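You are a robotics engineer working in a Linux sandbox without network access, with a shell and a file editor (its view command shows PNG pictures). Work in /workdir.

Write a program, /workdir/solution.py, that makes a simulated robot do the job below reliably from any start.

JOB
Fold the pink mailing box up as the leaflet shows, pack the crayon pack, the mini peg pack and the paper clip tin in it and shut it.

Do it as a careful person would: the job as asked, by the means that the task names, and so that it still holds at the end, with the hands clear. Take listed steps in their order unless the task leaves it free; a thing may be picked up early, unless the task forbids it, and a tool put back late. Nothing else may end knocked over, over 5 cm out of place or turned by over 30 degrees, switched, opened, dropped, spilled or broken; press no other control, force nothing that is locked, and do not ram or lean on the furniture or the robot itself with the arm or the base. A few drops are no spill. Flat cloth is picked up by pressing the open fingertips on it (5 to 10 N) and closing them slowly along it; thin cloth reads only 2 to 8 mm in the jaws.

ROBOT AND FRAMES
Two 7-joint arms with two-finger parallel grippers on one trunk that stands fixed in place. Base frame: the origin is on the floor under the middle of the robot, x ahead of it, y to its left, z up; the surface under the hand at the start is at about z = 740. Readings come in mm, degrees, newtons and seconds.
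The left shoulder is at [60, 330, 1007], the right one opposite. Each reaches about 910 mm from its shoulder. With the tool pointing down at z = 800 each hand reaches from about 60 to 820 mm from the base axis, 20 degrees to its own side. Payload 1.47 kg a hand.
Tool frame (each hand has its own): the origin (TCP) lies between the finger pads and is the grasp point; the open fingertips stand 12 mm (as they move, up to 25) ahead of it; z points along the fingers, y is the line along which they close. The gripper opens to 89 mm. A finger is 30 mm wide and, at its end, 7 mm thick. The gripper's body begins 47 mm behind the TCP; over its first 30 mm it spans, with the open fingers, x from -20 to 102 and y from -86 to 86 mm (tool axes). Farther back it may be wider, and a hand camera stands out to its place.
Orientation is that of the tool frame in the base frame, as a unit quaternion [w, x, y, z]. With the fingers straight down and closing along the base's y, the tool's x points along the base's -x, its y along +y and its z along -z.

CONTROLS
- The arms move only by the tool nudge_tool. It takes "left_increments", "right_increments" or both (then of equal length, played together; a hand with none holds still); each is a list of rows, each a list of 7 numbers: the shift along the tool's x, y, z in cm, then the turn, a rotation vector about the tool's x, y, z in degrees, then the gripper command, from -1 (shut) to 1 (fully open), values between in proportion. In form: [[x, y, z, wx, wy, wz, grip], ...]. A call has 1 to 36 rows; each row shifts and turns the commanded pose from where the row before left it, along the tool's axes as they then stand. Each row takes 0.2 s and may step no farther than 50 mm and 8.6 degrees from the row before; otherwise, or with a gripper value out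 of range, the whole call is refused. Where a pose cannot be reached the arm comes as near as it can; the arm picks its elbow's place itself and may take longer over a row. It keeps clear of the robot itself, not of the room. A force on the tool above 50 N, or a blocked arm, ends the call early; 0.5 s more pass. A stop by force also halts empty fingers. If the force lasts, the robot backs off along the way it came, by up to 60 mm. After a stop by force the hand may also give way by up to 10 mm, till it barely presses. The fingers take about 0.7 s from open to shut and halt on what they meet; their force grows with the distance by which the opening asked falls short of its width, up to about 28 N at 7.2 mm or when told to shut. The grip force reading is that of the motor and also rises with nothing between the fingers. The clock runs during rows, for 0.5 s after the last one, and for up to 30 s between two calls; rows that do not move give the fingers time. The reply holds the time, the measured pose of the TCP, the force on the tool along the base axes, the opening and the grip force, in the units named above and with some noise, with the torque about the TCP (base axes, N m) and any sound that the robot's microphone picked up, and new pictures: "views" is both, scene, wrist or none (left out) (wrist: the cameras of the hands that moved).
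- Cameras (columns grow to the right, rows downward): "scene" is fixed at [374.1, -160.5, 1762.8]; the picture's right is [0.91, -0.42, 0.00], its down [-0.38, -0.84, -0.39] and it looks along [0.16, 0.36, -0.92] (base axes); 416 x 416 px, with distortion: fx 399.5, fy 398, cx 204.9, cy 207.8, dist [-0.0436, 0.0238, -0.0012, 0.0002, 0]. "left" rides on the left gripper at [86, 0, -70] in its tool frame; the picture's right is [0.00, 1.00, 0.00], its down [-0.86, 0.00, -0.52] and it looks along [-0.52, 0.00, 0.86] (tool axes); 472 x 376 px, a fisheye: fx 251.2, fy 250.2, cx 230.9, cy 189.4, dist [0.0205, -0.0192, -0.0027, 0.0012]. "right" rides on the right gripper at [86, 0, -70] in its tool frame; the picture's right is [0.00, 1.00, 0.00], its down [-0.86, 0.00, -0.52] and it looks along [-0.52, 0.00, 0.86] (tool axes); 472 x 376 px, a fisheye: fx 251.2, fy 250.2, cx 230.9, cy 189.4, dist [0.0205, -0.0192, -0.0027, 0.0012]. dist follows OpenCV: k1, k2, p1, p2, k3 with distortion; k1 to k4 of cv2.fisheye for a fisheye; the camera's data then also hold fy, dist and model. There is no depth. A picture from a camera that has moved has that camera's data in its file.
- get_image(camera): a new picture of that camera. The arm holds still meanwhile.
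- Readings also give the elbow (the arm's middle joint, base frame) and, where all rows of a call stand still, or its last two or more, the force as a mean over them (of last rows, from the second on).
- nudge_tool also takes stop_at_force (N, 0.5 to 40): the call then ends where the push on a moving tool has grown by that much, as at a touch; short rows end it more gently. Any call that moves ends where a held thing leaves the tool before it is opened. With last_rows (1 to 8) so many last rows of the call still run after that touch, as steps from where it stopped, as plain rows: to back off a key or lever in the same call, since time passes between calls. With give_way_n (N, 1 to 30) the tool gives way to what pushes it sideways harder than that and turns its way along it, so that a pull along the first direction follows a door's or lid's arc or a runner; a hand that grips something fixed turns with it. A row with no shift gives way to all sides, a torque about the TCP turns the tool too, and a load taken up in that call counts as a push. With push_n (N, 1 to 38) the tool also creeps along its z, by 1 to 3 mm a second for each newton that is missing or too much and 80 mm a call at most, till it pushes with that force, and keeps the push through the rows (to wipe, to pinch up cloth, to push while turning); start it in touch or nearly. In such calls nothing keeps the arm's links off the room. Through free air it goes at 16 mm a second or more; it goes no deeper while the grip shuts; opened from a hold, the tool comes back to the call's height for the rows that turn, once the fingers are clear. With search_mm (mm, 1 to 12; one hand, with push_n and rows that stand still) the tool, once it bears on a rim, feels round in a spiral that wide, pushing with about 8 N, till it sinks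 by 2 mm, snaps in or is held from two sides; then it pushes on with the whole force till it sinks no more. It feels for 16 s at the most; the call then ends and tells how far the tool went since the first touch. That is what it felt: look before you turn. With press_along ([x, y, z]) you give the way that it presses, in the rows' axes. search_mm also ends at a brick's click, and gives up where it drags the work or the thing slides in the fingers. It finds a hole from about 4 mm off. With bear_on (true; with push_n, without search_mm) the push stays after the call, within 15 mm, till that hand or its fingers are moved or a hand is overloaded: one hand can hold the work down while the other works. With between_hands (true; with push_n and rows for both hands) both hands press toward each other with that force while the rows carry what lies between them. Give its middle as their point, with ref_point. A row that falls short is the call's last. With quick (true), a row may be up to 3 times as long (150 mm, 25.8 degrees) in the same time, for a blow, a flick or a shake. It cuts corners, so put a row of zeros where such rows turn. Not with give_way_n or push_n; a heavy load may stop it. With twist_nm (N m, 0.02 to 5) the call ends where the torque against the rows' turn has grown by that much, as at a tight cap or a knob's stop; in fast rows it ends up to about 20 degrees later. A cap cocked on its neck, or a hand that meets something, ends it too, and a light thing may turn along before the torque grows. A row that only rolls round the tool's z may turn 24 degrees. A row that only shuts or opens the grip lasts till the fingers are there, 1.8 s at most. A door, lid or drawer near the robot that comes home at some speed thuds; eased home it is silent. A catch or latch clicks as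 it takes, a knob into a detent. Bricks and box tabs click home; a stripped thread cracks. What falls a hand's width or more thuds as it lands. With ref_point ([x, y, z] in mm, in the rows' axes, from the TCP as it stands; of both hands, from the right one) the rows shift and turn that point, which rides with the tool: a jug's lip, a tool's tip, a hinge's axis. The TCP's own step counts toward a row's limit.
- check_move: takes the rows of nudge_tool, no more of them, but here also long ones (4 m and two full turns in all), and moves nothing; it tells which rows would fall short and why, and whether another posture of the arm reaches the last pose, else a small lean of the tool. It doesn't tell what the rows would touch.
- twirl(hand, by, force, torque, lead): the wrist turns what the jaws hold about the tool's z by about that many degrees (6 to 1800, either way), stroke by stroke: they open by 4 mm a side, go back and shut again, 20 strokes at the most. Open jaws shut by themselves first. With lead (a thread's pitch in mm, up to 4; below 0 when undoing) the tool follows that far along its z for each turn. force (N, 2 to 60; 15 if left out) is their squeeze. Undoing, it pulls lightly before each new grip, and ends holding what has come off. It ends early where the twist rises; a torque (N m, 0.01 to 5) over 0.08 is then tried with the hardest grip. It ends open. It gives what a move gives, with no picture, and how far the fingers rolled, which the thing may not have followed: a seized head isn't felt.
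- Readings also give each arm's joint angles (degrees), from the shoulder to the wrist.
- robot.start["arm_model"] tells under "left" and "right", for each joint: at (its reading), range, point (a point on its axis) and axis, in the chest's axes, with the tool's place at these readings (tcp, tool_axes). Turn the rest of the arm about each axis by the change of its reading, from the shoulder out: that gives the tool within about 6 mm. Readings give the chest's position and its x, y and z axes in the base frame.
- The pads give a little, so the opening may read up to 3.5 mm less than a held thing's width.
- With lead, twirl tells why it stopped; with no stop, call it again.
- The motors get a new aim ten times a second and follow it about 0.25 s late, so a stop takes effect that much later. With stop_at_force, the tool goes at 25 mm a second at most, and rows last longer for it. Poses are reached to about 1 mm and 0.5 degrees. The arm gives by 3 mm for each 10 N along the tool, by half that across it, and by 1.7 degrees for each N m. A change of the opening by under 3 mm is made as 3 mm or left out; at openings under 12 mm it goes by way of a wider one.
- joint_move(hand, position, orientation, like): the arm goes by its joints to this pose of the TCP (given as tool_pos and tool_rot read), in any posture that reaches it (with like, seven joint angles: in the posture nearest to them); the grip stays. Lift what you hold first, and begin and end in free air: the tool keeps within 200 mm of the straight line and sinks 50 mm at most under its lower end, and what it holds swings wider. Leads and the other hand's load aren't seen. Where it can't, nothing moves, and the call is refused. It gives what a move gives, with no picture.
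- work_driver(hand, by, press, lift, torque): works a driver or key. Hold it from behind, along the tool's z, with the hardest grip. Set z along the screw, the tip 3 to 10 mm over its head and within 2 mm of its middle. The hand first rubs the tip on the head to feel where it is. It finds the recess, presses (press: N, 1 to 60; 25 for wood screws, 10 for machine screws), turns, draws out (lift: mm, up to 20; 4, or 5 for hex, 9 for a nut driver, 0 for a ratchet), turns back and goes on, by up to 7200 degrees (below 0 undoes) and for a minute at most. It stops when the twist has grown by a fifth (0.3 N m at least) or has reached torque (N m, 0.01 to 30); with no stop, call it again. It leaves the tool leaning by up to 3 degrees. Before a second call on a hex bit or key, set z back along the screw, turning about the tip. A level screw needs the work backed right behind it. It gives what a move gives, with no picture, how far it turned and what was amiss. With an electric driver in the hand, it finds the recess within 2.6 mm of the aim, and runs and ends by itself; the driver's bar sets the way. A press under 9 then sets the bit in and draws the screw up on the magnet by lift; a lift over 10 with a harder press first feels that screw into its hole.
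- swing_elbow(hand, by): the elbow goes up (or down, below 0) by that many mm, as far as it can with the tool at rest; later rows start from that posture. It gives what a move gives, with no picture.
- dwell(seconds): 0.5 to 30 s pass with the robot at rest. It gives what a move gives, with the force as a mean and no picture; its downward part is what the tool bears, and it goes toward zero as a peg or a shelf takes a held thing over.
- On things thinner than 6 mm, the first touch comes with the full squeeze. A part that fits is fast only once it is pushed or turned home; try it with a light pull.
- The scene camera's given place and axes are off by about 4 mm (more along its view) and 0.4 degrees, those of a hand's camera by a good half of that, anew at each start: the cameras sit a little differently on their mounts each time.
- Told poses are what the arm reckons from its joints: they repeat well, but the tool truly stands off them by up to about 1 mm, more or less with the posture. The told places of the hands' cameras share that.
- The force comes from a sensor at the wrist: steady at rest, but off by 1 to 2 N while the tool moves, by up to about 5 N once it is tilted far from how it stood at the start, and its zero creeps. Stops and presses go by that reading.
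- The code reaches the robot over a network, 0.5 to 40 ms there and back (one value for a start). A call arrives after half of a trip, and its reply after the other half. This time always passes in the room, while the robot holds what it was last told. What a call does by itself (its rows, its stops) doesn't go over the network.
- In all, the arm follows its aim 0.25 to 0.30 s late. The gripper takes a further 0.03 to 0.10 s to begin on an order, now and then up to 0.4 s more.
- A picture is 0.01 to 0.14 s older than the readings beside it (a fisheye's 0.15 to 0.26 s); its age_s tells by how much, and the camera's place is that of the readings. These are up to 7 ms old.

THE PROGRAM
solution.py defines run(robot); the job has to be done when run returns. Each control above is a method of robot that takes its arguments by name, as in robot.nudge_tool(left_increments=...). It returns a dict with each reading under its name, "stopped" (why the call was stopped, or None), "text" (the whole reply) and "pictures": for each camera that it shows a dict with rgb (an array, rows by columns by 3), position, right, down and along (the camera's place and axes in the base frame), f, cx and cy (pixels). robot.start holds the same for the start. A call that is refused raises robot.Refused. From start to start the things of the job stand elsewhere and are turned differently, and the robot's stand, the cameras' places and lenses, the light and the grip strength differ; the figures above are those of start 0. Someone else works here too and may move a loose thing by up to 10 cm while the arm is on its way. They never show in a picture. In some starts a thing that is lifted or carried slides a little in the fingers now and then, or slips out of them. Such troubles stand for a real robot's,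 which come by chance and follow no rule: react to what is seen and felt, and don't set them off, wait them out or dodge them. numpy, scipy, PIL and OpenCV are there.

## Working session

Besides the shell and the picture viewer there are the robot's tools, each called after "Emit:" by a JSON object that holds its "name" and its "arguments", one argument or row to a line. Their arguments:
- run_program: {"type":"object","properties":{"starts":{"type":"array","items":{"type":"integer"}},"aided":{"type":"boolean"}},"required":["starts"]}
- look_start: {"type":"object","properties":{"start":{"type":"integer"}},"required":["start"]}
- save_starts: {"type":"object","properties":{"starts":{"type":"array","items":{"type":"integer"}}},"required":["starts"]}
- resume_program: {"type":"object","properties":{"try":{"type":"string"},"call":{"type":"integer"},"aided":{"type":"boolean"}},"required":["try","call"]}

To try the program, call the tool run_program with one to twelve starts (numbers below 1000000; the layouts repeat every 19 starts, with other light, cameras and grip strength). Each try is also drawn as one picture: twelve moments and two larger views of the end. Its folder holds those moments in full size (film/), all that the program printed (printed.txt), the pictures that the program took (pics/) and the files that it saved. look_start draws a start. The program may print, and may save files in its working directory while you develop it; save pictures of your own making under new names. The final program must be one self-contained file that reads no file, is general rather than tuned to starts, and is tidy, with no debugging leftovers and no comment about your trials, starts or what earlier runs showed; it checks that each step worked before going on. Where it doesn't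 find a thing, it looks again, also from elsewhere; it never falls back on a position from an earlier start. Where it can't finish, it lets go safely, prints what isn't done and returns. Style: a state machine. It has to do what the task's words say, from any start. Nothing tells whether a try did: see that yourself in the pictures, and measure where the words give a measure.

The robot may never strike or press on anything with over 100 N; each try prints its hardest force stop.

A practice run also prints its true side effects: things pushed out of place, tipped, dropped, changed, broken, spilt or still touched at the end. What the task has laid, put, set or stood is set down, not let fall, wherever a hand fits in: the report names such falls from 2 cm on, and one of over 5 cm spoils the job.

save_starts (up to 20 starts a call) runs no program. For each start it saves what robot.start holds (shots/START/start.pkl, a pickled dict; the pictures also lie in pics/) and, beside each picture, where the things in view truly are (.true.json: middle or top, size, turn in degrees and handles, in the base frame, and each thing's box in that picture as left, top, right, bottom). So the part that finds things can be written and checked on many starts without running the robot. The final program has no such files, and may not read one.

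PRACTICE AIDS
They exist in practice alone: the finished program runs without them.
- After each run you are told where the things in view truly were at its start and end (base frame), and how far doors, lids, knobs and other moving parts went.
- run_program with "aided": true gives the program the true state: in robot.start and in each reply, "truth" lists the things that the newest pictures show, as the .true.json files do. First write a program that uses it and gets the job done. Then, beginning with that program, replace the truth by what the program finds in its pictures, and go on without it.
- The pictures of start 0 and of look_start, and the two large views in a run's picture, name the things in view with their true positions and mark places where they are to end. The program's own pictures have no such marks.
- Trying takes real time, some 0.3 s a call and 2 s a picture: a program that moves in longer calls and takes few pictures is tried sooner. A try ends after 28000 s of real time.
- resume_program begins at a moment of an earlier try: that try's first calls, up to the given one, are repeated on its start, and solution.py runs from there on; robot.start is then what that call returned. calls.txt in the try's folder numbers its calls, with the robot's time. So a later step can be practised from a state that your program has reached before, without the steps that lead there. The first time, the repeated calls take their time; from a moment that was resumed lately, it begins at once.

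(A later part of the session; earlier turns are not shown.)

```bash
cd /workdir; sed -n 1,400p src/f_job.py
```

```text
# ------------------------------------------------------------------------------ hands at the box

VIEWS = ((450, 300, 1100), (400, 140, 940), (580, 200, 1100), (330, 400, 1050))
OWN_ROLL = {FRONT_HAND: 0, BACK_HAND: 180}
FLOOR_LOW, FLOOR_HIGH = vec(-58, -76), vec(49, 76)
THING_SEEN, LABEL_CLEAR = 0.23, 0.36
SLIDE = 19.0  # how far a carried thing is kept above all else, as it may slide down in the fingers


def view_pose(hand, view):
    return vec(*view) * (1, SIDE[hand], 1), downward(90 * SIDE[hand])


class Worker:
    """What is known of the table, and the looks and moves that the steps of the job are made of."""

    def __init__(self, robot):
        self.arms = Arms(robot)
        self.box = self.leaflet = self.edge = self.carried = None
        self.angles, self.unsure, self.locked, self.holds = {}, set(), set(), {}
        self.things = [Thing('crayon pack', (92, 44), (80, 30), teal, 4, (0, 180)),
                       Thing('mini peg pack', (62, 40), (53.5, 27), yellow, 51, (90, 270)),
                       Thing('paper clip tin', (48, 48), (41.5, 41.5), purple, -47, range(0, 360, 30))]

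    def standing(self, without=None):
        """Points all over what stands on the table."""
        points = [self.leaflet.world(LEAFLET_BOARD)]
        points += [thing.frame.world(thing.top + (thing.floor + thing.raised) * EZ)
                   for thing in self.things if thing is not without]
        if without is not self.box:
            points.append(face_points(self.box, self.angles))
        return np.vstack(points)

    def relief(self, margin, without=None):
        return Relief(self.standing(without), margin)

    def unload(self, hand, by=30):
        """Ends a hold; the arm springs back before the fingers leave the card."""
        if self.holds.pop(hand, None):
            self.arms.move(hand, [(self.arms.aim[hand][0] + by * EZ, None), STILL, STILL], step=10)
            self.arms.take_pose_as_aim(hand)

    def travel(self, hand, position, rot, width):
        """Takes the empty hand straight up, across above everything, and straight down to a pose."""
        self.unload(hand)
        if self.arms.wound_up(hand):
            self.arms.shift(hand, max(TABLE + 300 - self.arms.aim[hand][0][2], 0) * EZ)
            self.arms.unwind(hand, *view_pose(hand, VIEWS[0]))
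        start, relief = self.arms.aim[hand], self.relief(20)
        poses = glide(hand, start, (position, rot))
        top = max([TABLE + 100] + [p[2] + relief.lift(hand_corners(p, r, width)) + 20 for p, r in poses])
        way = [(vec(p[0], p[1], max(p[2], top)), r, width) for p, r in poses]
        self.arms.arrive(hand, [way[0][:2]] + way[1:] + [(position, rot)])

    def rest(self, hand):
        position = vec(430, 340 * SIDE[hand], TABLE + 220)
        if length(self.arms.aim[hand][0] - position) > 5:
            self.travel(hand, position, downward(70 * SIDE[hand]), 89)

    def overview(self, view=VIEWS[0]):
        """A picture by each hand from high over its side of the table."""
        for hand in (FRONT_HAND, BACK_HAND):
            pose = view_pose(hand, view)
            if self.box:
                self.travel(hand, *pose, 89)
            self.arms.unwind(hand, *pose)
            self.arms.arrive(hand, [(None, None, 89)])
        return [self.arms.look(hand) for hand in OTHER]

    def spot(self, pictures, thing, around=(550, 0), span=640):
        """Looks for a thing in these pictures; tells whether it is there.

        A fallen one may hide its label; from close by, it is then known by its shape or its colour.
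        """
        def best(find):
            return max((find(picture, thing, around, span) for picture in pictures), key=lambda found: found[0])

        score, frame = best(find_label)
        if thing.fallen and score < LABEL_CLEAR:
            score, frame = best(find_disc if thing.round else find_patch) if span < 200 else (0, None)
        if score > THING_SEEN:
            thing.frame, thing.floor = frame, CARD * self.over_bottom(frame)
        return score > THING_SEEN

    def look_down(self, hand, point):
        """A picture from straight above a point, where neither the box nor a thing's height misleads."""
        roll = azimuth(point - SHOULDER[hand])
        self.rest(OTHER[hand])
        self.travel(hand, point - 70 * heading(roll) + 130 * EZ, downward(roll), 89)
        return self.arms.look(hand)

    def search(self, thing):
        """Looks down on where a thing was last, and round that; tells whether it is there."""
        for offset in ((0, 0), (110, 0), (-110, 0), (0, 110), (0, -110)):
            point = thing.frame.moved(*offset).origin
            hand = 'left' if point[1] > 0 else 'right'
            if length(point - SHOULDER[hand]) < 800 and self.spot([self.look_down(hand, point)], thing, point, 170):
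                return True
        return False

    def over_bottom(self, frame):
        return bool(self.box and (np.abs(self.box.local(frame.origin)[:2]) < (HALF_DEPTH, HALF_WIDTH)).all())

    def middle_of_edge(self, name):
        (rot, shift), panel = place_panels(self.box, self.angles)[name], PANELS[name]
        return rot @ (panel.hinge + panel.reach * panel.out) + shift

    def expect(self, angles):
        """Notes where these creases should come to rest; the next look finds out where they did."""
        self.angles.update(angles)
        self.unsure.update(angles)

    def measure(self, pictures, searches=(8, 4, 2), cameras=()):
        """Brings the box's place and its creases up to date."""
        box, angles = self.box, dict(self.angles)
        if self.unsure:
            steady = set(PANELS).difference(*map(family, self.unsure))
            box = fit_box(pictures, box, angles, steady, searches=searches)[0]
        for name in [name for name in PANELS if name in self.unsure]:
            angles[name] = crease_angle(pictures, box, angles, name, 110 if 'ear' in name or 'wing' in name else 92)
        box, angles, agreeing = fit_box(pictures, box, angles, PANELS, sorted(set(angles) - self.locked), cameras, searches)
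        if agreeing < 30:
            raise Trouble('the box is not where it was')
        self.box, self.angles, self.unsure = box, angles, set()

    def locate(self, headings):
        """Looks over the whole table for the box and for the things that are not yet packed."""
        pictures, missing, found = [], [thing for thing in self.things if not thing.packed], False
        for view in VIEWS:
            pictures += self.overview(view)
            box = None if found else find_box(pictures, self.angles, self.box.angle + np.array(headings))
            if box:
                self.box, found = box, True
                self.measure(pictures, (14, 7, 3))
            missing = [thing for thing in missing if not (self.spot(pictures, thing) or found and self.search(thing))]
            if found and not missing:
                return
        raise Trouble('the box or a thing to pack is not to be seen')

    def inspect(self, hand, x, z=150, searches=(8, 4, 2)):
        """Looks at the box from one of its ends."""
        self.travel(hand, *self.box.pose((x, 0, z), downward(OWN_ROLL[hand])), 89)
        self.measure([self.arms.look(each) for each in OTHER], searches)

    def circle(self, hand):
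        """Pictures of the blank by one hand, from three sides."""
        self.rest(OTHER[hand])
        way, pictures = (self.box.world(BLANK_MIDDLE / 2) - SHOULDER[hand]) * (1, 1, 0), []
        spot = SHOULDER[hand] + way * min(1, 590 / length(way))
        for swerve, height in ((-110, 130), (0, 240), (110, 130)):
            self.travel(hand, vec(*spot[:2], TABLE + height), downward(azimuth(way) + swerve), 89)
            pictures.append(self.arms.look(hand))
        return pictures

    def look_round(self):
        """With both hands free, looks at the folded box from its front and from one side."""
        self.rest(BACK_HAND)
        pictures = []
        for point, roll in (((60, 0, 170), 0), ((20, 70, 170), 90)):
            self.travel(FRONT_HAND, *self.box.pose(point, downward(roll)), 89)
            pictures.append(self.arms.look(FRONT_HAND))
        self.measure(pictures, (12, 6, 3))
        return pictures

    def need(self, name, least, most=180):
        if not least <= self.angles[name] <= most:
            raise Trouble('the %s stands at %.0f degrees' % (name, self.angles[name]))

    def touch_down(self, hand, position, above=7):
        """Lowers the hand gently on to what should lie at this height."""
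        self.arms.move(hand, [(position + above * EZ, None)])
        if not self.arms.move(hand, [(position - 8 * EZ, None)], step=3, stop_at_force=3):
            raise Trouble('the %s hand meets nothing' % hand)

    def hold(self, hand, point, rot, force=30):
        """Bears down on the card with shut fingertips, and keeps doing so."""
        if self.holds.get(hand) != point:
            position, rot = pressing(self.box, point, rot)
            self.rest(OTHER[hand])
            self.travel(hand, position + 25 * EZ, rot, 0)
            self.touch_down(hand, position)
            for share in (0.5, 1):
                self.arms.push(hand, [STILL] * 4, share * force, -EZ, bear_on=True)
            self.holds[hand] = point
            if self.arms.force(hand)[2] < force / 2:
                raise Trouble('the %s hand slips off the card' % hand)

    def scoop(self, fold, top=52, force=10):
        """Presses a finger against a flat panel's edge, lifts it by that, and slips under it.

        The push may shift the card a little, and the hand that holds it goes along.
        """
        arms, hand, reach = self.arms, fold.hand, fold.panel.reach
        position, rot, width = fold.beside(self.box)
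        self.travel(hand, position + 25 * EZ, rot, width)
        self.touch_down(hand, position, 5)

        def ray(angle):
            return self.box.axes @ fold.panel.ray(angle)

        holder = arms.pose(OTHER[hand])[0]
        arms.push(hand, [(arms.aim[hand][0] - EZ, None)] + [STILL] * 6, 7, -ray(0))
        for first in np.arange(3) * top / 3:
            centre = arms.aim[hand][0] - reach * ray(first)
            arc = [(centre + reach * ray(angle), None) for angle in first + np.arange(1, 7) * top / 18]
            arms.push(hand, arc, force, -ray(first + top / 6))
        arms.arrive(hand, [(arms.aim[hand][0] + 20 * ray(top - 15), None)], step=10)
        self.box = self.box.moved(*(arms.pose(OTHER[hand])[0] - holder)[:2])
        arms.move(hand, [fold.beyond(self.box, 25), fold.beyond(self.box, 6)], step=10, angle=6)

    def bend(self, fold, top, seconds):
        """Folds a panel to `top`, keeps it there for a while and lets it spring back gently."""
        arms, hand, now = self.arms, fold.hand, self.angles.get(fold.name, 0)
        self.expect({fold.name: SPRING * top})
        if now < 20:
            self.scoop(fold)
        else:
            self.travel(hand, *fold.beyond(self.box, max(now - 25, 6)))
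        first, back = max(now - 25, 22), max(50, 0.45 * top)
        arms.move(hand, [fold.bending(self.box, angle) for angle in [first, *steps(first, top, 9)]], step=8)
        arms.wait(seconds)
        way = [fold.bending(self.box, angle) for angle in steps(top, back, 14)]
        arms.move(hand, way + [fold.bending(self.box, back, -12)], step=14)

    def bend_ear(self, end, sign, top):
        """Sweeps an ear in round its upright crease with the shut fingers."""
        hand = FRONT_HAND if end > 0 else BACK_HAND
        rot = downward(OWN_ROLL[hand], azimuth((end, sign)), 24)
        corners = np.array(list(product((-15, 15), (-6.2, 6.2), (0,)))) @ rot.T

        def pose(angle):
            ray, ahead = (vec(end * cos(a), -sign * sin(a), 0) for a in (angle, angle + 90))
            crease = vec(end * EAR_HINGE, sign * (HALF_WIDTH + 3), np.interp(angle, (20, 70), (13, 22)))
            point = crease + np.interp(angle, (0, 90), (40, 38)) * ray - (CARD / 2 + (corners @ ahead).max()) * ahead
            return self.box.pose(point, rot, (0, 0, tip(0)))

        first = self.angles.get(ear(end, sign), 0) - 25
        self.expect({ear(end, sign): SPRING * top})
        self.travel(hand, *pose(first), 0)
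        self.arms.move(hand, [pose(angle) for angle in steps(first, top, 8)], step=10)
        self.arms.wait(5)
        self.arms.move(hand, [pose(angle) for angle in steps(top, 60, 12)], step=12)

    def close_look(self, hand, thing):
        """Finds a thing near where it is thought to be; gives how far off it was."""
        before = thing.frame
        picture = self.look_down(hand, before.origin) if thing.fallen else self.arms.look(hand)
        if not self.spot([picture], thing, before.origin, 170):
            raise Trouble('the %s is not where it was' % thing.name)
        turned = 0 if thing.round else wrap(thing.frame.angle - before.angle, 180)
        thing.frame = Frame(*thing.frame.origin[:2], before.angle + turned)
        return length(thing.frame.origin - before.origin) + abs(turned)

    def parking(self, thing, hand, blanks=()):
        return plan_parking(thing, hand, self.standing(thing), [face_points(frame, {}) for frame in blanks], self.edge)

    def berth(self, thing, angle=0.0):
        return Frame(*self.box.world((-3, thing.berth, 0))[:2], self.box.angle + angle)

    def lies_still(self, hand, thing, position, rot, width):
        """Brings the hand over a thing and tells whether that is still where it was thought to be."""
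        if thing.fallen and self.close_look(hand, thing) > 12:
            return False
        self.rest(OTHER[hand])
        self.travel(hand, position + 75 * EZ, rot, width)
        return thing.fallen or self.close_look(hand, thing) < 12

    def slide(self, thing):
        """With the fingertips on its top, slides a thing that cannot be gripped to a free spot.

        The touch tells whether it lies flat; one that stands or leans is pulled over.
        """
        arms, before = self.arms, thing.frame.origin
        hand, (position, rot) = plan_pull(thing, self.relief(5, thing))
        if not self.lies_still(hand, thing, position, rot, 60):
            return
        position = position + thing.frame.origin - before
        arms.arrive(hand, [(position + (30 + thing.raised) * EZ, rot, 0), STILL, STILL])
        self.touch_down(hand, position, 7 + thing.raised)
        if thing.fallen:
            thing.raised = max(arms.pose(hand)[0][2] - position[2], 0)
        goal = self.berth(thing) if self.over_bottom(thing.frame) else self.parking(thing, hand)
        pull = goal.origin - thing.frame.origin
        if thing.raised > 18 and not thing.round:
            across = thing.frame.axes[:, 1]
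            pull += 35 * across * np.sign(across @ pull)
        pull *= min(length(pull) + 3, 110) / (length(pull) + 0.1)
        arms.push(hand, [STILL] * 4 + [(arms.aim[hand][0] + pull, None)], 7, -EZ, step=4)
        arms.arrive(hand, [(arms.aim[hand][0] + 75 * EZ, None), (None, None, 60), STILL], step=20)
        thing.frame = thing.frame.moved(*pull[:2])
        self.close_look(hand, thing)

    def pick_up(self, thing):
        """Grips a thing and gives the grasp; None if it had to be slid first, or has moved."""
        grasp = plan_grasp(thing, thing.frame, self.relief(5, thing)) if thing.raised < 6 else None
        if not grasp:
            return self.slide(thing)
        if not self.lies_still(grasp.hand, thing, *grasp.pose(thing.frame, thing.floor), grasp.opening):
            return None
        position, rot = grasp.pose(thing.frame, thing.floor)
        self.arms.arrive(grasp.hand, [(position + 60 * EZ, rot), (position + 25 * EZ, rot)])
        self.carried = grasp
        if self.arms.move(grasp.hand, [(position, rot)], step=5, stop_at_force=5):
            raise Trouble('the fingers land on the %s' % thing.name)
        self.arms.grip(grasp.hand, grasp.width - 10)
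        if not self.holding():
            raise Trouble('the %s is not in the fingers' % thing.name)
        return grasp

    def holding(self):
        return abs(self.arms.width(self.carried.hand) - self.carried.width + 1) < 4

    def carry(self, grasp, goal, height):
        """Carries the thing to `height` over `goal`, on a way that keeps it low and over the table."""
        hand, thing, relief = grasp.hand, grasp.thing, self.relief(10, grasp.thing)
        start, end = grasp.pose(thing.frame, 12), grasp.pose(goal, 12)
        bottom = (thing.frame.world(thing.top - (THING_HEIGHT - 12) * EZ) - start[0]) @ start[1]
        load = np.vstack([hand_corners(np.zeros(3), np.eye(3), grasp.width), bottom])
        options = []
        for via in [None] + [self.box.world((x, y, start[0][2] - TABLE)) for x in (-230, -130, 0) for y in (170, -170)]:
            poses = glide(hand, start, end, via, 15)
            lifts = np.array([max(relief.lift(load @ rot.T + position) + SLIDE, 0) for position, rot in poses])
            lifts = np.max([np.r_[lifts[0], lifts[:-1]], lifts, np.r_[lifts[1:], lifts[-1]]], 0)
            way = [(position + lift * EZ, rot) for (position, rot), lift in zip(poses, lifts)]
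            astray = sum(min(ease(hand, *pose), self.edge.local(pose[0])[0] - 50) < -5 for pose in way)
            options.append((np.mean(lifts + 20) * length(np.diff([p for p, _ in poses], axis=0)).sum() + 1e4 * astray, way))
        way = min(options, key=lambda option: option[0])[1]
        self.arms.arrive(hand, way + [grasp.pose(goal, height)], step=20, carrying=True)
        if not self.holding():
            raise Trouble('the %s has slipped out' % thing.name)

    def set_down(self, grasp, goal, floor):
        """Lowers the thing on to `goal` till it touches, however it has slid in the fingers, and lets go."""
        hand, thing = grasp.hand, grasp.thing
        position, rot = grasp.pose(goal, floor)
        self.arms.arrive(hand, [(position + 22 * EZ, rot)], step=20, carrying=True)
        self.arms.move(hand, [(position - 6 * EZ, rot)], step=3, stop_at_force=3, carrying=True)
        self.arms.grip(hand, grasp.width + 12)
        thing.frame, thing.floor = goal, floor
        self.arms.arrive(hand, [(position + 80 * EZ, rot)], step=20)
        self.close_look(hand, thing)
        self.carried = None

    def put_aside(self, thing, frames):
        """Moves a thing to a spot within easy reach that these frames of the blank leave free."""
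        grasp = self.pick_up(thing)
        if grasp:
            goal = self.parking(thing, grasp.hand, frames)
            self.carry(grasp, goal, 25)
            self.set_down(grasp, goal, 0)

    def let_go(self):
        """Sets down what is carried, frees both hands and takes them up."""
        if self.carried:
            hand, thing = self.carried.hand, self.carried.thing
            if self.holding():
                self.arms.shift(hand, (TABLE + 20 - self.arms.aim[hand][0][2]) * EZ, step=4, stop_at_force=3)
                self.arms.grip(hand, self.carried.width + 12)
            thing.frame = Frame(*self.arms.pose(hand)[0][:2], thing.frame.angle)
            thing.fallen, thing.raised, self.carried = True, RIM - THING_HEIGHT, None
        for hand in sorted(OTHER, key=lambda each: each in self.holds):
            if hand not in self.holds and 1.5 < self.arms.width(hand) < 25:
                self.arms.grip(hand, 36)
            self.arms.shift(hand, max(TABLE + 110 - self.arms.aim[hand][0][2], 0) * EZ, step=10)
        self.holds.clear()


# -------------------------------------------------------------------------------- state machine

# The states that can be begun anew after a failure, in their order.
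TASKS = {'survey': 'find the blank and the things', 'fold_first_side': 'fold the first side up',
         'drag_blank': 'bring the blank within reach',
         'fold_sides': 'fold the second side up', 'fold_front_ears': 'fold the front ears in',
         'fold_back_ears': 'fold the back ears in', 'raise_front': 'raise the front wall',
         'roll_front': 'roll the front wall over and lock it', 'fold_wings': 'fold the wings and the flap',
         'raise_back': 'raise the back wall', 'pack': 'pack the things', 'lower_lid': 'shut the lid',
         'finish': 'take the hands away'}
TRIES, MOST_STATES = 6, 80
LOCKED = {side(1): 89, side(-1): 89, ear(1, 1): 90, ear(1, -1): 90, 'front wall': 90, 'wall top': 82, 'inner wall': 98}
# About where the creases spring back to when one of these tasks is broken off.
SPRUNG = {'roll_front': {'front wall': 52, 'wall top': 25, 'inner wall': 65},
          'lower_lid': {'back wall': 60, 'lid': 45, 'flap': 52}}


class Job(Worker):
    """Each state is a method: it does one step, checks it, and names the state that follows."""

    task = 'survey'

    def survey(self):
        pictures = self.overview(VIEWS[0])
        for view in VIEWS[1:]:
            pictures += self.overview(view)
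            high = [picture for picture in pictures if picture.eye[2] > 1100]
            (leaflet, seen), (edge, sharp), box = find_leaflet(high), find_table_edge(high), find_box(pictures, {})
            if box and seen > 0.05 and sharp > 0.2 and all(self.spot(pictures, thing) for thing in self.things):
                self.box, self.leaflet, self.edge = box, leaflet, edge
                self.measure(pictures, searches=(14, 7, 3))
                return 'calibrate'
        raise Trouble('the blank, the leaflet or a thing to pack is not to be seen')
```

```bash
cd /workdir; sed -n 401,771p src/f_job.py
```

```text
    def calibrate(self):
        """Learns how the cameras sit on the hands, from views of the blank with the wrists turned."""
        pictures = self.circle(FRONT_HAND) + self.circle(BACK_HAND)
        self.measure(pictures, (12, 6, 3, 2), list(self.arms.cameras.values()))
        return 'fold_first_side'

    def work_place(self):
        """Where the box is folded: with room for the fingers toward the table's edge and the leaflet."""
        nearest = max(self.edge.world((0, y, 0))[0] for y in (-250, 250)) + 160
        farthest = self.leaflet.world(LEAFLET_FOOTPRINT)[:, 0].min() - 185
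        return Frame(max(min(460, farthest), nearest), -40, WORK_ANGLE)

    def fold_first_side(self):
        if max(self.angles.get(side(sign), 0) for sign in (1, -1)) > 65:
            return 'drag_blank'
        fold, (point, rot) = plan_first_side(self.box, self.relief(10, self.box), self.edge)
        holder = OTHER[fold.hand]
        self.rest(fold.hand)
        self.travel(holder, *pressing(self.box, vec(*point) + 110 * EZ, rot), 89)
        self.measure([self.arms.look(hand) for hand in OTHER], searches=(12, 6, 3))
        self.hold(holder, point, rot)
        view = fold.hinge + 70 * fold.panel.out + 140 * EZ, downward(lean_and_roll(fold.steep)[1])
        self.travel(fold.hand, *self.box.pose(*view), 89)
        self.measure([self.arms.look(hand) for hand in OTHER])
        self.bend(fold, SIDE_BEND, 6)
        self.measure(self.circle(holder), (12, 6, 3))
        self.need(fold.name, 65)
        return 'drag_blank'

    def drag_blank(self):
        arms, goal = self.arms, self.work_place()
        sign = max((1, -1), key=lambda s: self.angles.get(side(s), 0))
        there = length(self.box.origin - goal.origin) < 12 and abs(wrap(self.box.angle - goal.angle)) < 5
        hand, roll, frames, count = plan_drag(self.box, goal, sign, self.leaflet, self.things, self.edge)
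        for thing in self.things:
            gaps = [blank_distance(frame.local(thing.frame.world(thing.top))).min() for frame in frames]
            if gaps[-1] < 22 or (not there and min(gaps) < min(10, gaps[0] - 1)):
                self.put_aside(thing, frames)
                return 'drag_blank'
        if there:
            return 'fold_sides'

        def pinch(frame, y=HALF_WIDTH, z=PINCH_HEIGHT):
            return frame.pose((0, sign * y, z), downward(roll), (0, 0, tip(0)))

        self.rest(OTHER[hand])
        self.travel(hand, *pinch(self.box, 30, 130), 89)
        self.measure([arms.look(each) for each in OTHER])
        self.travel(hand, *pinch(self.box, HALF_WIDTH + 8), 50)
        arms.move(hand, [(*pinch(self.box), 0)])
        if not 1 < arms.grip(hand, 0) < 7:
            raise Trouble('the side is not between the fingers')
        arms.arrive(hand, [pinch(frame) for frame in frames[1:count]], step=18, angle=5)
        arms.grip(hand, 44)
        self.box = frames[count - 1]
        self.locate(range(-30, 31, 3))
        return 'drag_blank'

    def fold_sides(self):
        for sign in (1, -1):
            if self.angles.get(side(sign), 0) < 72:
                self.hold(BACK_HAND, (-35, -25 * sign, CARD), downward(180, 180, 18))
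                self.inspect(FRONT_HAND, 130)
                self.bend(Fold(FRONT_HAND, side(sign), 30, 0), SIDE_BEND, 6)
                self.inspect(FRONT_HAND, 130)
                self.need(side(sign), 70)
        return 'fold_front_ears'

    def fold_ears(self, end):
        hand = FRONT_HAND if end > 0 else BACK_HAND
        self.hold(OTHER[hand], (-34 * end, 0, CARD), downward(OWN_ROLL[OTHER[hand]], 90 + 90 * end, 20))
        self.inspect(hand, 130 * end)
        for sign in (1, -1):
            if self.angles.get(ear(end, sign), 0) < 72:
                self.bend_ear(end, sign, EAR_BEND[end])
                self.inspect(hand, 130 * end)
                self.need(ear(end, sign), 70)

    def fold_front_ears(self):
        self.fold_ears(1)
        return 'fold_back_ears'

    def fold_back_ears(self):
        self.fold_ears(-1)
        return 'raise_front'

    def hold_from_behind(self):
        self.hold(BACK_HAND, (-34, 0, CARD), downward(180, 180, 25))
        self.inspect(FRONT_HAND, 130)

    def raise_front(self):
        """Stands the sides upright, then lifts the front wall by the inner wall's edge."""
        arms, hand = self.arms, FRONT_HAND
        self.hold_from_behind()
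        for sign in (1, -1):
            outside, upright, off = (self.box.pose((0, sign * y, 36), downward(0), (0, 0, tip(0))) for y in (120, 98, 110))
            self.travel(hand, *outside, 0)
            arms.move(hand, [upright, STILL, off], step=6)
            self.angles[side(sign)] = 79
        self.inspect(hand, 130)
        fold, wall = Fold(hand, 'inner wall', 0, 90), PANELS['front wall']
        self.expect({'front wall': 46})
        self.scoop(fold, 58, 13)

        def lifting(front, inner):
            ray = wall.ray(front + inner)
            edge = wall.hinge + 60 * wall.ray(front) + 50.5 * ray + CARD / 2 * wall.ray(front + inner - 90)
            return fold.at(self.box, edge + 16 * (fold.slanted[:, 2] if front + inner < 66 else -ray))

        way = [lifting(0, 30), lifting(8, 38), lifting(16, 45)] + [lifting(a, 50) for a in steps(16, 88, 9)]
        arms.move(hand, way, step=8)
        arms.wait(3)
        away = [fold.at(self.box, vec(135, 0, z)) for z in (100, 125)]
        arms.move(hand, [lifting(angle, 50) for angle in (70, 55, 40)] + away, step=12)
        self.angles.update({'wall top': 3, 'inner wall': 20})
        self.inspect(hand, 150, 190)
        self.need('front wall', 30)
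        return 'roll_front'

    def press_back_ears(self):
        """Draws both sides upright by their back ears; that lowers the front ears out of the way."""
        stages = [(-65, 85, 89), *np.linspace((-65, 66, 89), (-60, 41, 62), 10)]
        poses = [(*self.box.pose((x, 0, z), downward(180, 180, 10), (0, 0, tip(width))), width) for x, z, width in stages]
        self.unload(BACK_HAND)
        self.arms.move(BACK_HAND, [self.box.pose((-40, 0, 85), downward(180, 180, 25), (0, 0, tip(0))), *poses[:2]])
        self.arms.move(BACK_HAND, poses[2:] + [STILL] * 2)

    def roll_front(self):
        """Rolls the inner wall over the ears and pinches the double wall."""
        arms, hand, wall = self.arms, FRONT_HAND, PANELS['front wall']

        def straddling(point, lean, width):
            rot = downward(90, 0, lean)
            return *self.box.pose((point[0], 28, point[2]), rot, fingertip(rot, width, -EX)), width

        def rolling(angle, off=0):
            """A fingertip gives way to a push on its back, so the hand leans to take the card on its pad."""
            hinge = vec(np.interp(angle, (120, 200), (65, 62)), 0, np.interp(angle, (120, 200), (62, 59)))
            point = hinge + np.interp(angle, (120, 200), (41, 38)) * wall.ray(angle) + CARD / 2 * wall.ray(angle - 90)
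            lean, outer = np.interp(angle, (130, 190, 240), (50, 22, 0)), np.interp(angle, (180, 200), (76, 70.5))
            return straddling(point + off * EX, lean, max(13, (outer - point[0]) / cos(lean)))

        if BACK_HAND not in self.holds:
            self.hold_from_behind()
        if self.angles['inner wall'] < 45:
            way = [straddling(wall.hinge + 97 * wall.ray(angle), 50, 50) for angle in range(38, 91, 13)]
            way += [rolling(angle) for angle in (125, 135, 145)]
        else:
            way = [rolling(155, 55)]
        self.travel(hand, *way[0])
        arms.move(hand, way + [rolling(angle) for angle in range(155, 186, 10)], step=8)
        self.press_back_ears()
        for angle in range(200, 271, 10):
            arms.move(hand, [rolling(angle)] * 2, step=4)
            for _ in range(6):
                if arms.force(hand)[2] > 22:
                    arms.wait(1)
        if arms.width(hand) > 24:
            raise Trouble('the inner wall does not go down')
        arms.move(hand, [self.box.pose((EAR_HINGE, 28, 20), downward(90, 90, 20), (0, 0, tip(0)))], angle=5)
        arms.grip(hand, 8)
        return 'lock_front'

    def lock_front(self):
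        """Presses on the top of the pinched wall till its tabs click into the bottom."""
        arms, hand = self.arms, BACK_HAND
        top, rot = self.box.pose((63, -42, 62), downward(180, -150, 22), (0, 0, tip(0)))
        arms.shift(hand, 45 * EZ, step=10)
        arms.arrive(hand, [(*self.box.pose((-40, -20, 85), downward(180, 180, 25), (0, 0, tip(0))), 0), STILL, STILL,
                           (top + 12 * EZ, rot)])
        arms.move(hand, [(top - 10 * EZ, rot)], step=3, stop_at_force=3)
        heard = ''
        for force in (12, 20, 28, 36, 38):
            if heard.count('click') < 2:
                arms.push(hand, [STILL] * 5, force, -EZ, bear_on=True)
                heard += arms.reply['text']
            if heard.count('click') < 2:
                arms.move(FRONT_HAND, [(arms.aim[FRONT_HAND][0] - 3.5 * EZ, None), STILL, STILL], step=2)
                heard += arms.reply['text']
        arms.move(hand, [(top + 35 * EZ, rot)], step=10)
        arms.arrive(hand, [(self.box.world((-50, -40, 135)), rot)])
        arms.grip(FRONT_HAND, 40)
        self.angles.update(LOCKED)
        self.expect({'front wall': 90})
        self.look_round()
        self.need('front wall', 75)
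        self.angles.update(LOCKED)
        self.locked = set(LOCKED)
        return 'fold_wings'

    def fold_wings(self):
        """Folds the lid's wings a little past upright, so that they clear the sides, and its flap."""
        self.hold(FRONT_HAND, (-145, 0, CARD), downward(0, 0, 18))
        self.inspect(BACK_HAND, -250, 110)
        for sign, top in product((1, -1), (161, 168)):
            if self.angles.get(wing(sign), 0) < 90:
                self.bend(Fold(BACK_HAND, wing(sign), -203, 180), top, 6)
                self.inspect(BACK_HAND, -250, 110)
        if self.angles.get('flap', 0) < 35:
            self.bend(Fold(BACK_HAND, 'flap', 0, 90), 92, 0.5)
        self.look_round()
        self.need('flap', 30)
        for sign in (1, -1):
            self.need(wing(sign), 87)
        return 'raise_back'

    def hold_front_wall(self):
        self.hold(FRONT_HAND, (54, 0, RIM - 1.5), downward(90, 0, 55), 18)
        self.measure([self.arms.look(hand) for hand in OTHER])

    def raise_back(self):
        """Lifts the lid by its flap till the back wall stands, so that its crease stays open."""
        arms, hand, wall = self.arms, BACK_HAND, PANELS['back wall']
        self.hold_front_wall()
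        self.unsure.update(ear(-1, sign) for sign in (1, -1))
        self.inspect(hand, -130)
        for sign in (1, -1):
            if self.angles[ear(-1, sign)] < 87:
                self.bend_ear(-1, sign, 148)
        self.inspect(hand, -290)

        def pose(angle):
            rot = downward(90, 0, np.interp(angle, (0, 88), (-30, 42)))
            return self.box.pose(wall.hinge + (WALL + LID) * wall.ray(angle), rot, (0, 0, 47))

        position, rot = pose(0)
        edge = self.middle_of_edge('flap') - tip(26) * rot[:, 2]
        self.travel(hand, edge - 15 * rot[:, 2], rot, 26)
        arms.move(hand, [(edge + 6 * rot[:, 2], rot), (position, rot)], step=8)
        if not 1 < arms.grip(hand, 0) < 7:
            raise Trouble('the flap is not between the fingers')
        self.expect({'back wall': 45})
        arms.move(hand, [pose(angle) for angle in steps(0, 88, 8)], step=20)
        arms.wait(2)
        arms.move(hand, [pose(angle) for angle in steps(88, 50, 10)], step=20)
        arms.grip(hand, 40)
        arms.shift(hand, -50 * arms.aim[hand][1][:, 2])
        self.look_round()
        self.need('back wall', 30)
        return 'pack'

    def pack(self):
        """Sets the things side by side in the box; the widest grip, on the crayon pack, comes first."""
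        thing = next((thing for thing in self.things if not thing.packed), None)
        if thing is None:
            return 'lower_lid'
        if thing.fallen:
            self.look_round()
        spots = self.box.local(thing.frame.world(thing.top))[:, :2]
        thing.packed = bool((spots > FLOOR_LOW).all() and (spots < FLOOR_HIGH).all() and thing.raised < 14)
        if thing.packed:
            return 'pack'
        grasp = self.pick_up(thing)
        if grasp:
            berth = self.berth(thing, (90 if thing.round else thing.rolls[0]) - grasp.roll)
            self.carry(grasp, berth, RIM + SLIDE)
            self.set_down(grasp, berth, CARD)
        return 'pack'

    def over_lid(self, gape):
        """The back hand's pose with one finger behind the back wall and the other on the lid."""
        x = -70 + 70 * cos(40)
        z = 55 + CARD / 2 / cos(gape) + (x + HALF_DEPTH) * np.tan(np.radians(gape))
        return self.box.pose((x, 0, z), downward(90, 180, 40), (0, 35, tip(70)))

    def lower_lid(self):
        """Stands the back wall up and brings the lid down till it gapes a little."""
        arms, wall, slanted = self.arms, PANELS['back wall'], downward(90, 180, 40)
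        self.look_round()
        self.hold_front_wall()

        def pushing(point, width):
            return *self.box.pose(point, slanted, (0, width / 2 + 6.2, tip(width))), width

        def raising(angle):
            edge = wall.hinge + (WALL + LID) * wall.ray(angle) + CARD / 2 * wall.ray(angle - 90)
            return pushing(edge + 20 * (slanted[:, 2] if angle < 50 else -wall.ray(angle)), 0)

        def lowering(angle, radius, width):
            return pushing(LID_HINGE + radius * wall.ray(90 + angle) + CARD / 2 * wall.ray(angle), width)

        first = min(self.angles['back wall'], 50) - 15
        self.travel(BACK_HAND, *pushing(wall.hinge + 200 * wall.ray(first), 0))
        arms.move(BACK_HAND, [raising(angle) for angle in [first, *steps(first, 90, 10)]], step=20)
        stages = (8, 95, 0), (16, 85, 0), (22, 75, 20), (28, 70, 45), (33, 66, 70)
        arms.move(BACK_HAND, [lowering(*stage) for stage in stages] + [STILL] * 2, step=10)
        way = [lowering(angle, radius, 70) for angle, radius in ((40, 66), (46, 64), (52, 62), (58, 60))]
        if arms.move(BACK_HAND, way, step=4, stop_at_force=7):
            raise Trouble('the wings do not go into the box')
        self.angles.update({'back wall': 90, 'lid': 58})
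        return 'tuck_flap'

    def tuck_flap(self):
        """Bends the flap in over the front wall while the other hand lowers the lid."""
        arms, gape = self.arms, 26
        crease = LID_HINGE + LID * vec(cos(gape), 0, sin(gape))

        def tucking(angle, off=0):
            edge = crease + FLAP * vec(cos(angle), 0, -sin(angle)) + CARD / 2 * vec(sin(angle), 0, cos(angle))
            return self.box.pose((edge[0] + off, 0, max(59, edge[2] - 9)), downward(0), (-15, 0, tip(40)))

        self.unload(FRONT_HAND, 24)
        arms.shift(FRONT_HAND, self.box.axes @ vec(70, 0, 10))
        arms.move(BACK_HAND, [self.over_lid(30), self.over_lid(gape)], step=6)
        self.inspect(FRONT_HAND, 135, searches=(12, 6, 3))
        arms.move(FRONT_HAND, [(*tucking(10, 40), 40)])
        for depth in (53, 49, 45):
            arms.move(BACK_HAND, [self.over_lid(gape)], step=3)
            tucked = np.degrees(np.arccos((depth - CARD / 2 - crease[0]) / FLAP))
            if depth == 53:
                arms.move(FRONT_HAND, [tucking(10, 12), tucking(10)], step=20)
                arms.move(FRONT_HAND, [tucking(angle) for angle in steps(10, tucked - 8, 8)], step=5)
            arms.move(FRONT_HAND, [tucking(tucked), STILL], step=5)
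            arms.move(BACK_HAND, [self.over_lid(angle) for angle in (22, 18, 14)] + [STILL], step=3)
            if arms.force(BACK_HAND)[2] < 9:
                arms.shift(FRONT_HAND, self.box.axes @ vec(40, 0, 3), step=10)
                return 'press_lid'
        raise Trouble('the flap does not go in behind the front wall')

    def press_lid(self):
        arms = self.arms
        arms.move(BACK_HAND, [self.over_lid(gape) for gape in (8, 3)], step=3)
        arms.shift(BACK_HAND, -6 * EZ, step=2, stop_at_force=15)
        arms.wait(8)
        arms.shift(BACK_HAND, self.box.axes @ vec(-2, 0, 12), step=2)
        arms.shift(BACK_HAND, self.box.axes @ vec(-20, 0, 70), step=10)
        self.angles.update(dict.fromkeys(family('back wall') + [ear(-1, 1), ear(-1, -1)], 90))
        from_front, from_side = self.look_round()
        above_rim = self.box.world(grid(np.arange(-55, 51, 5), [-78], RIM + 13))
        if (from_side.read(from_side.colour(pink), above_rim) > 0.15).mean() > 0.15:
            raise Trouble('the lid stays ajar')
        if find_label(from_front, self.things[0], self.box.origin, 90)[0] > THING_SEEN:
            raise Trouble('the lid has sprung open')
        return 'finish'

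    def finish(self):
        for hand in OTHER:
            self.rest(hand)
        print('The box is folded, packed and shut.')

    def recover(self):
        """Frees the hands, looks where everything is now, and goes back to the step that failed."""
        self.let_go()
        if self.task in SPRUNG:
            self.angles.update(SPRUNG[self.task])
            self.unsure = set(SPRUNG[self.task]) - {'wall top', 'inner wall'}
        if self.task == 'survey':
            self.box = None
        else:
            self.locate(range(-180, 180, 3) if self.task in ('fold_first_side', 'drag_blank') else range(-45, 46, 3))
        return self.task


def run(robot):
    job, state, failures = Job(robot), 'survey', Counter()
    for _ in range(MOST_STATES):
        job.task = state if state in TASKS else job.task
        try:
            state = getattr(job, state)()
        except (Trouble, robot.Refused) as trouble:
            print('Could not %s: %s.' % (TASKS[job.task], trouble))
            state, stage = 'recover', (job.task, sum(thing.packed for thing in job.things))
            failures[stage] += 1
            if failures[stage] == TRIES:
                break
        if state is None:
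            return
    with suppress(Trouble, robot.Refused):
        job.let_go()
    print('Not done: %s.' % ', '.join(list(TASKS.values())[list(TASKS).index(job.task):]))
```

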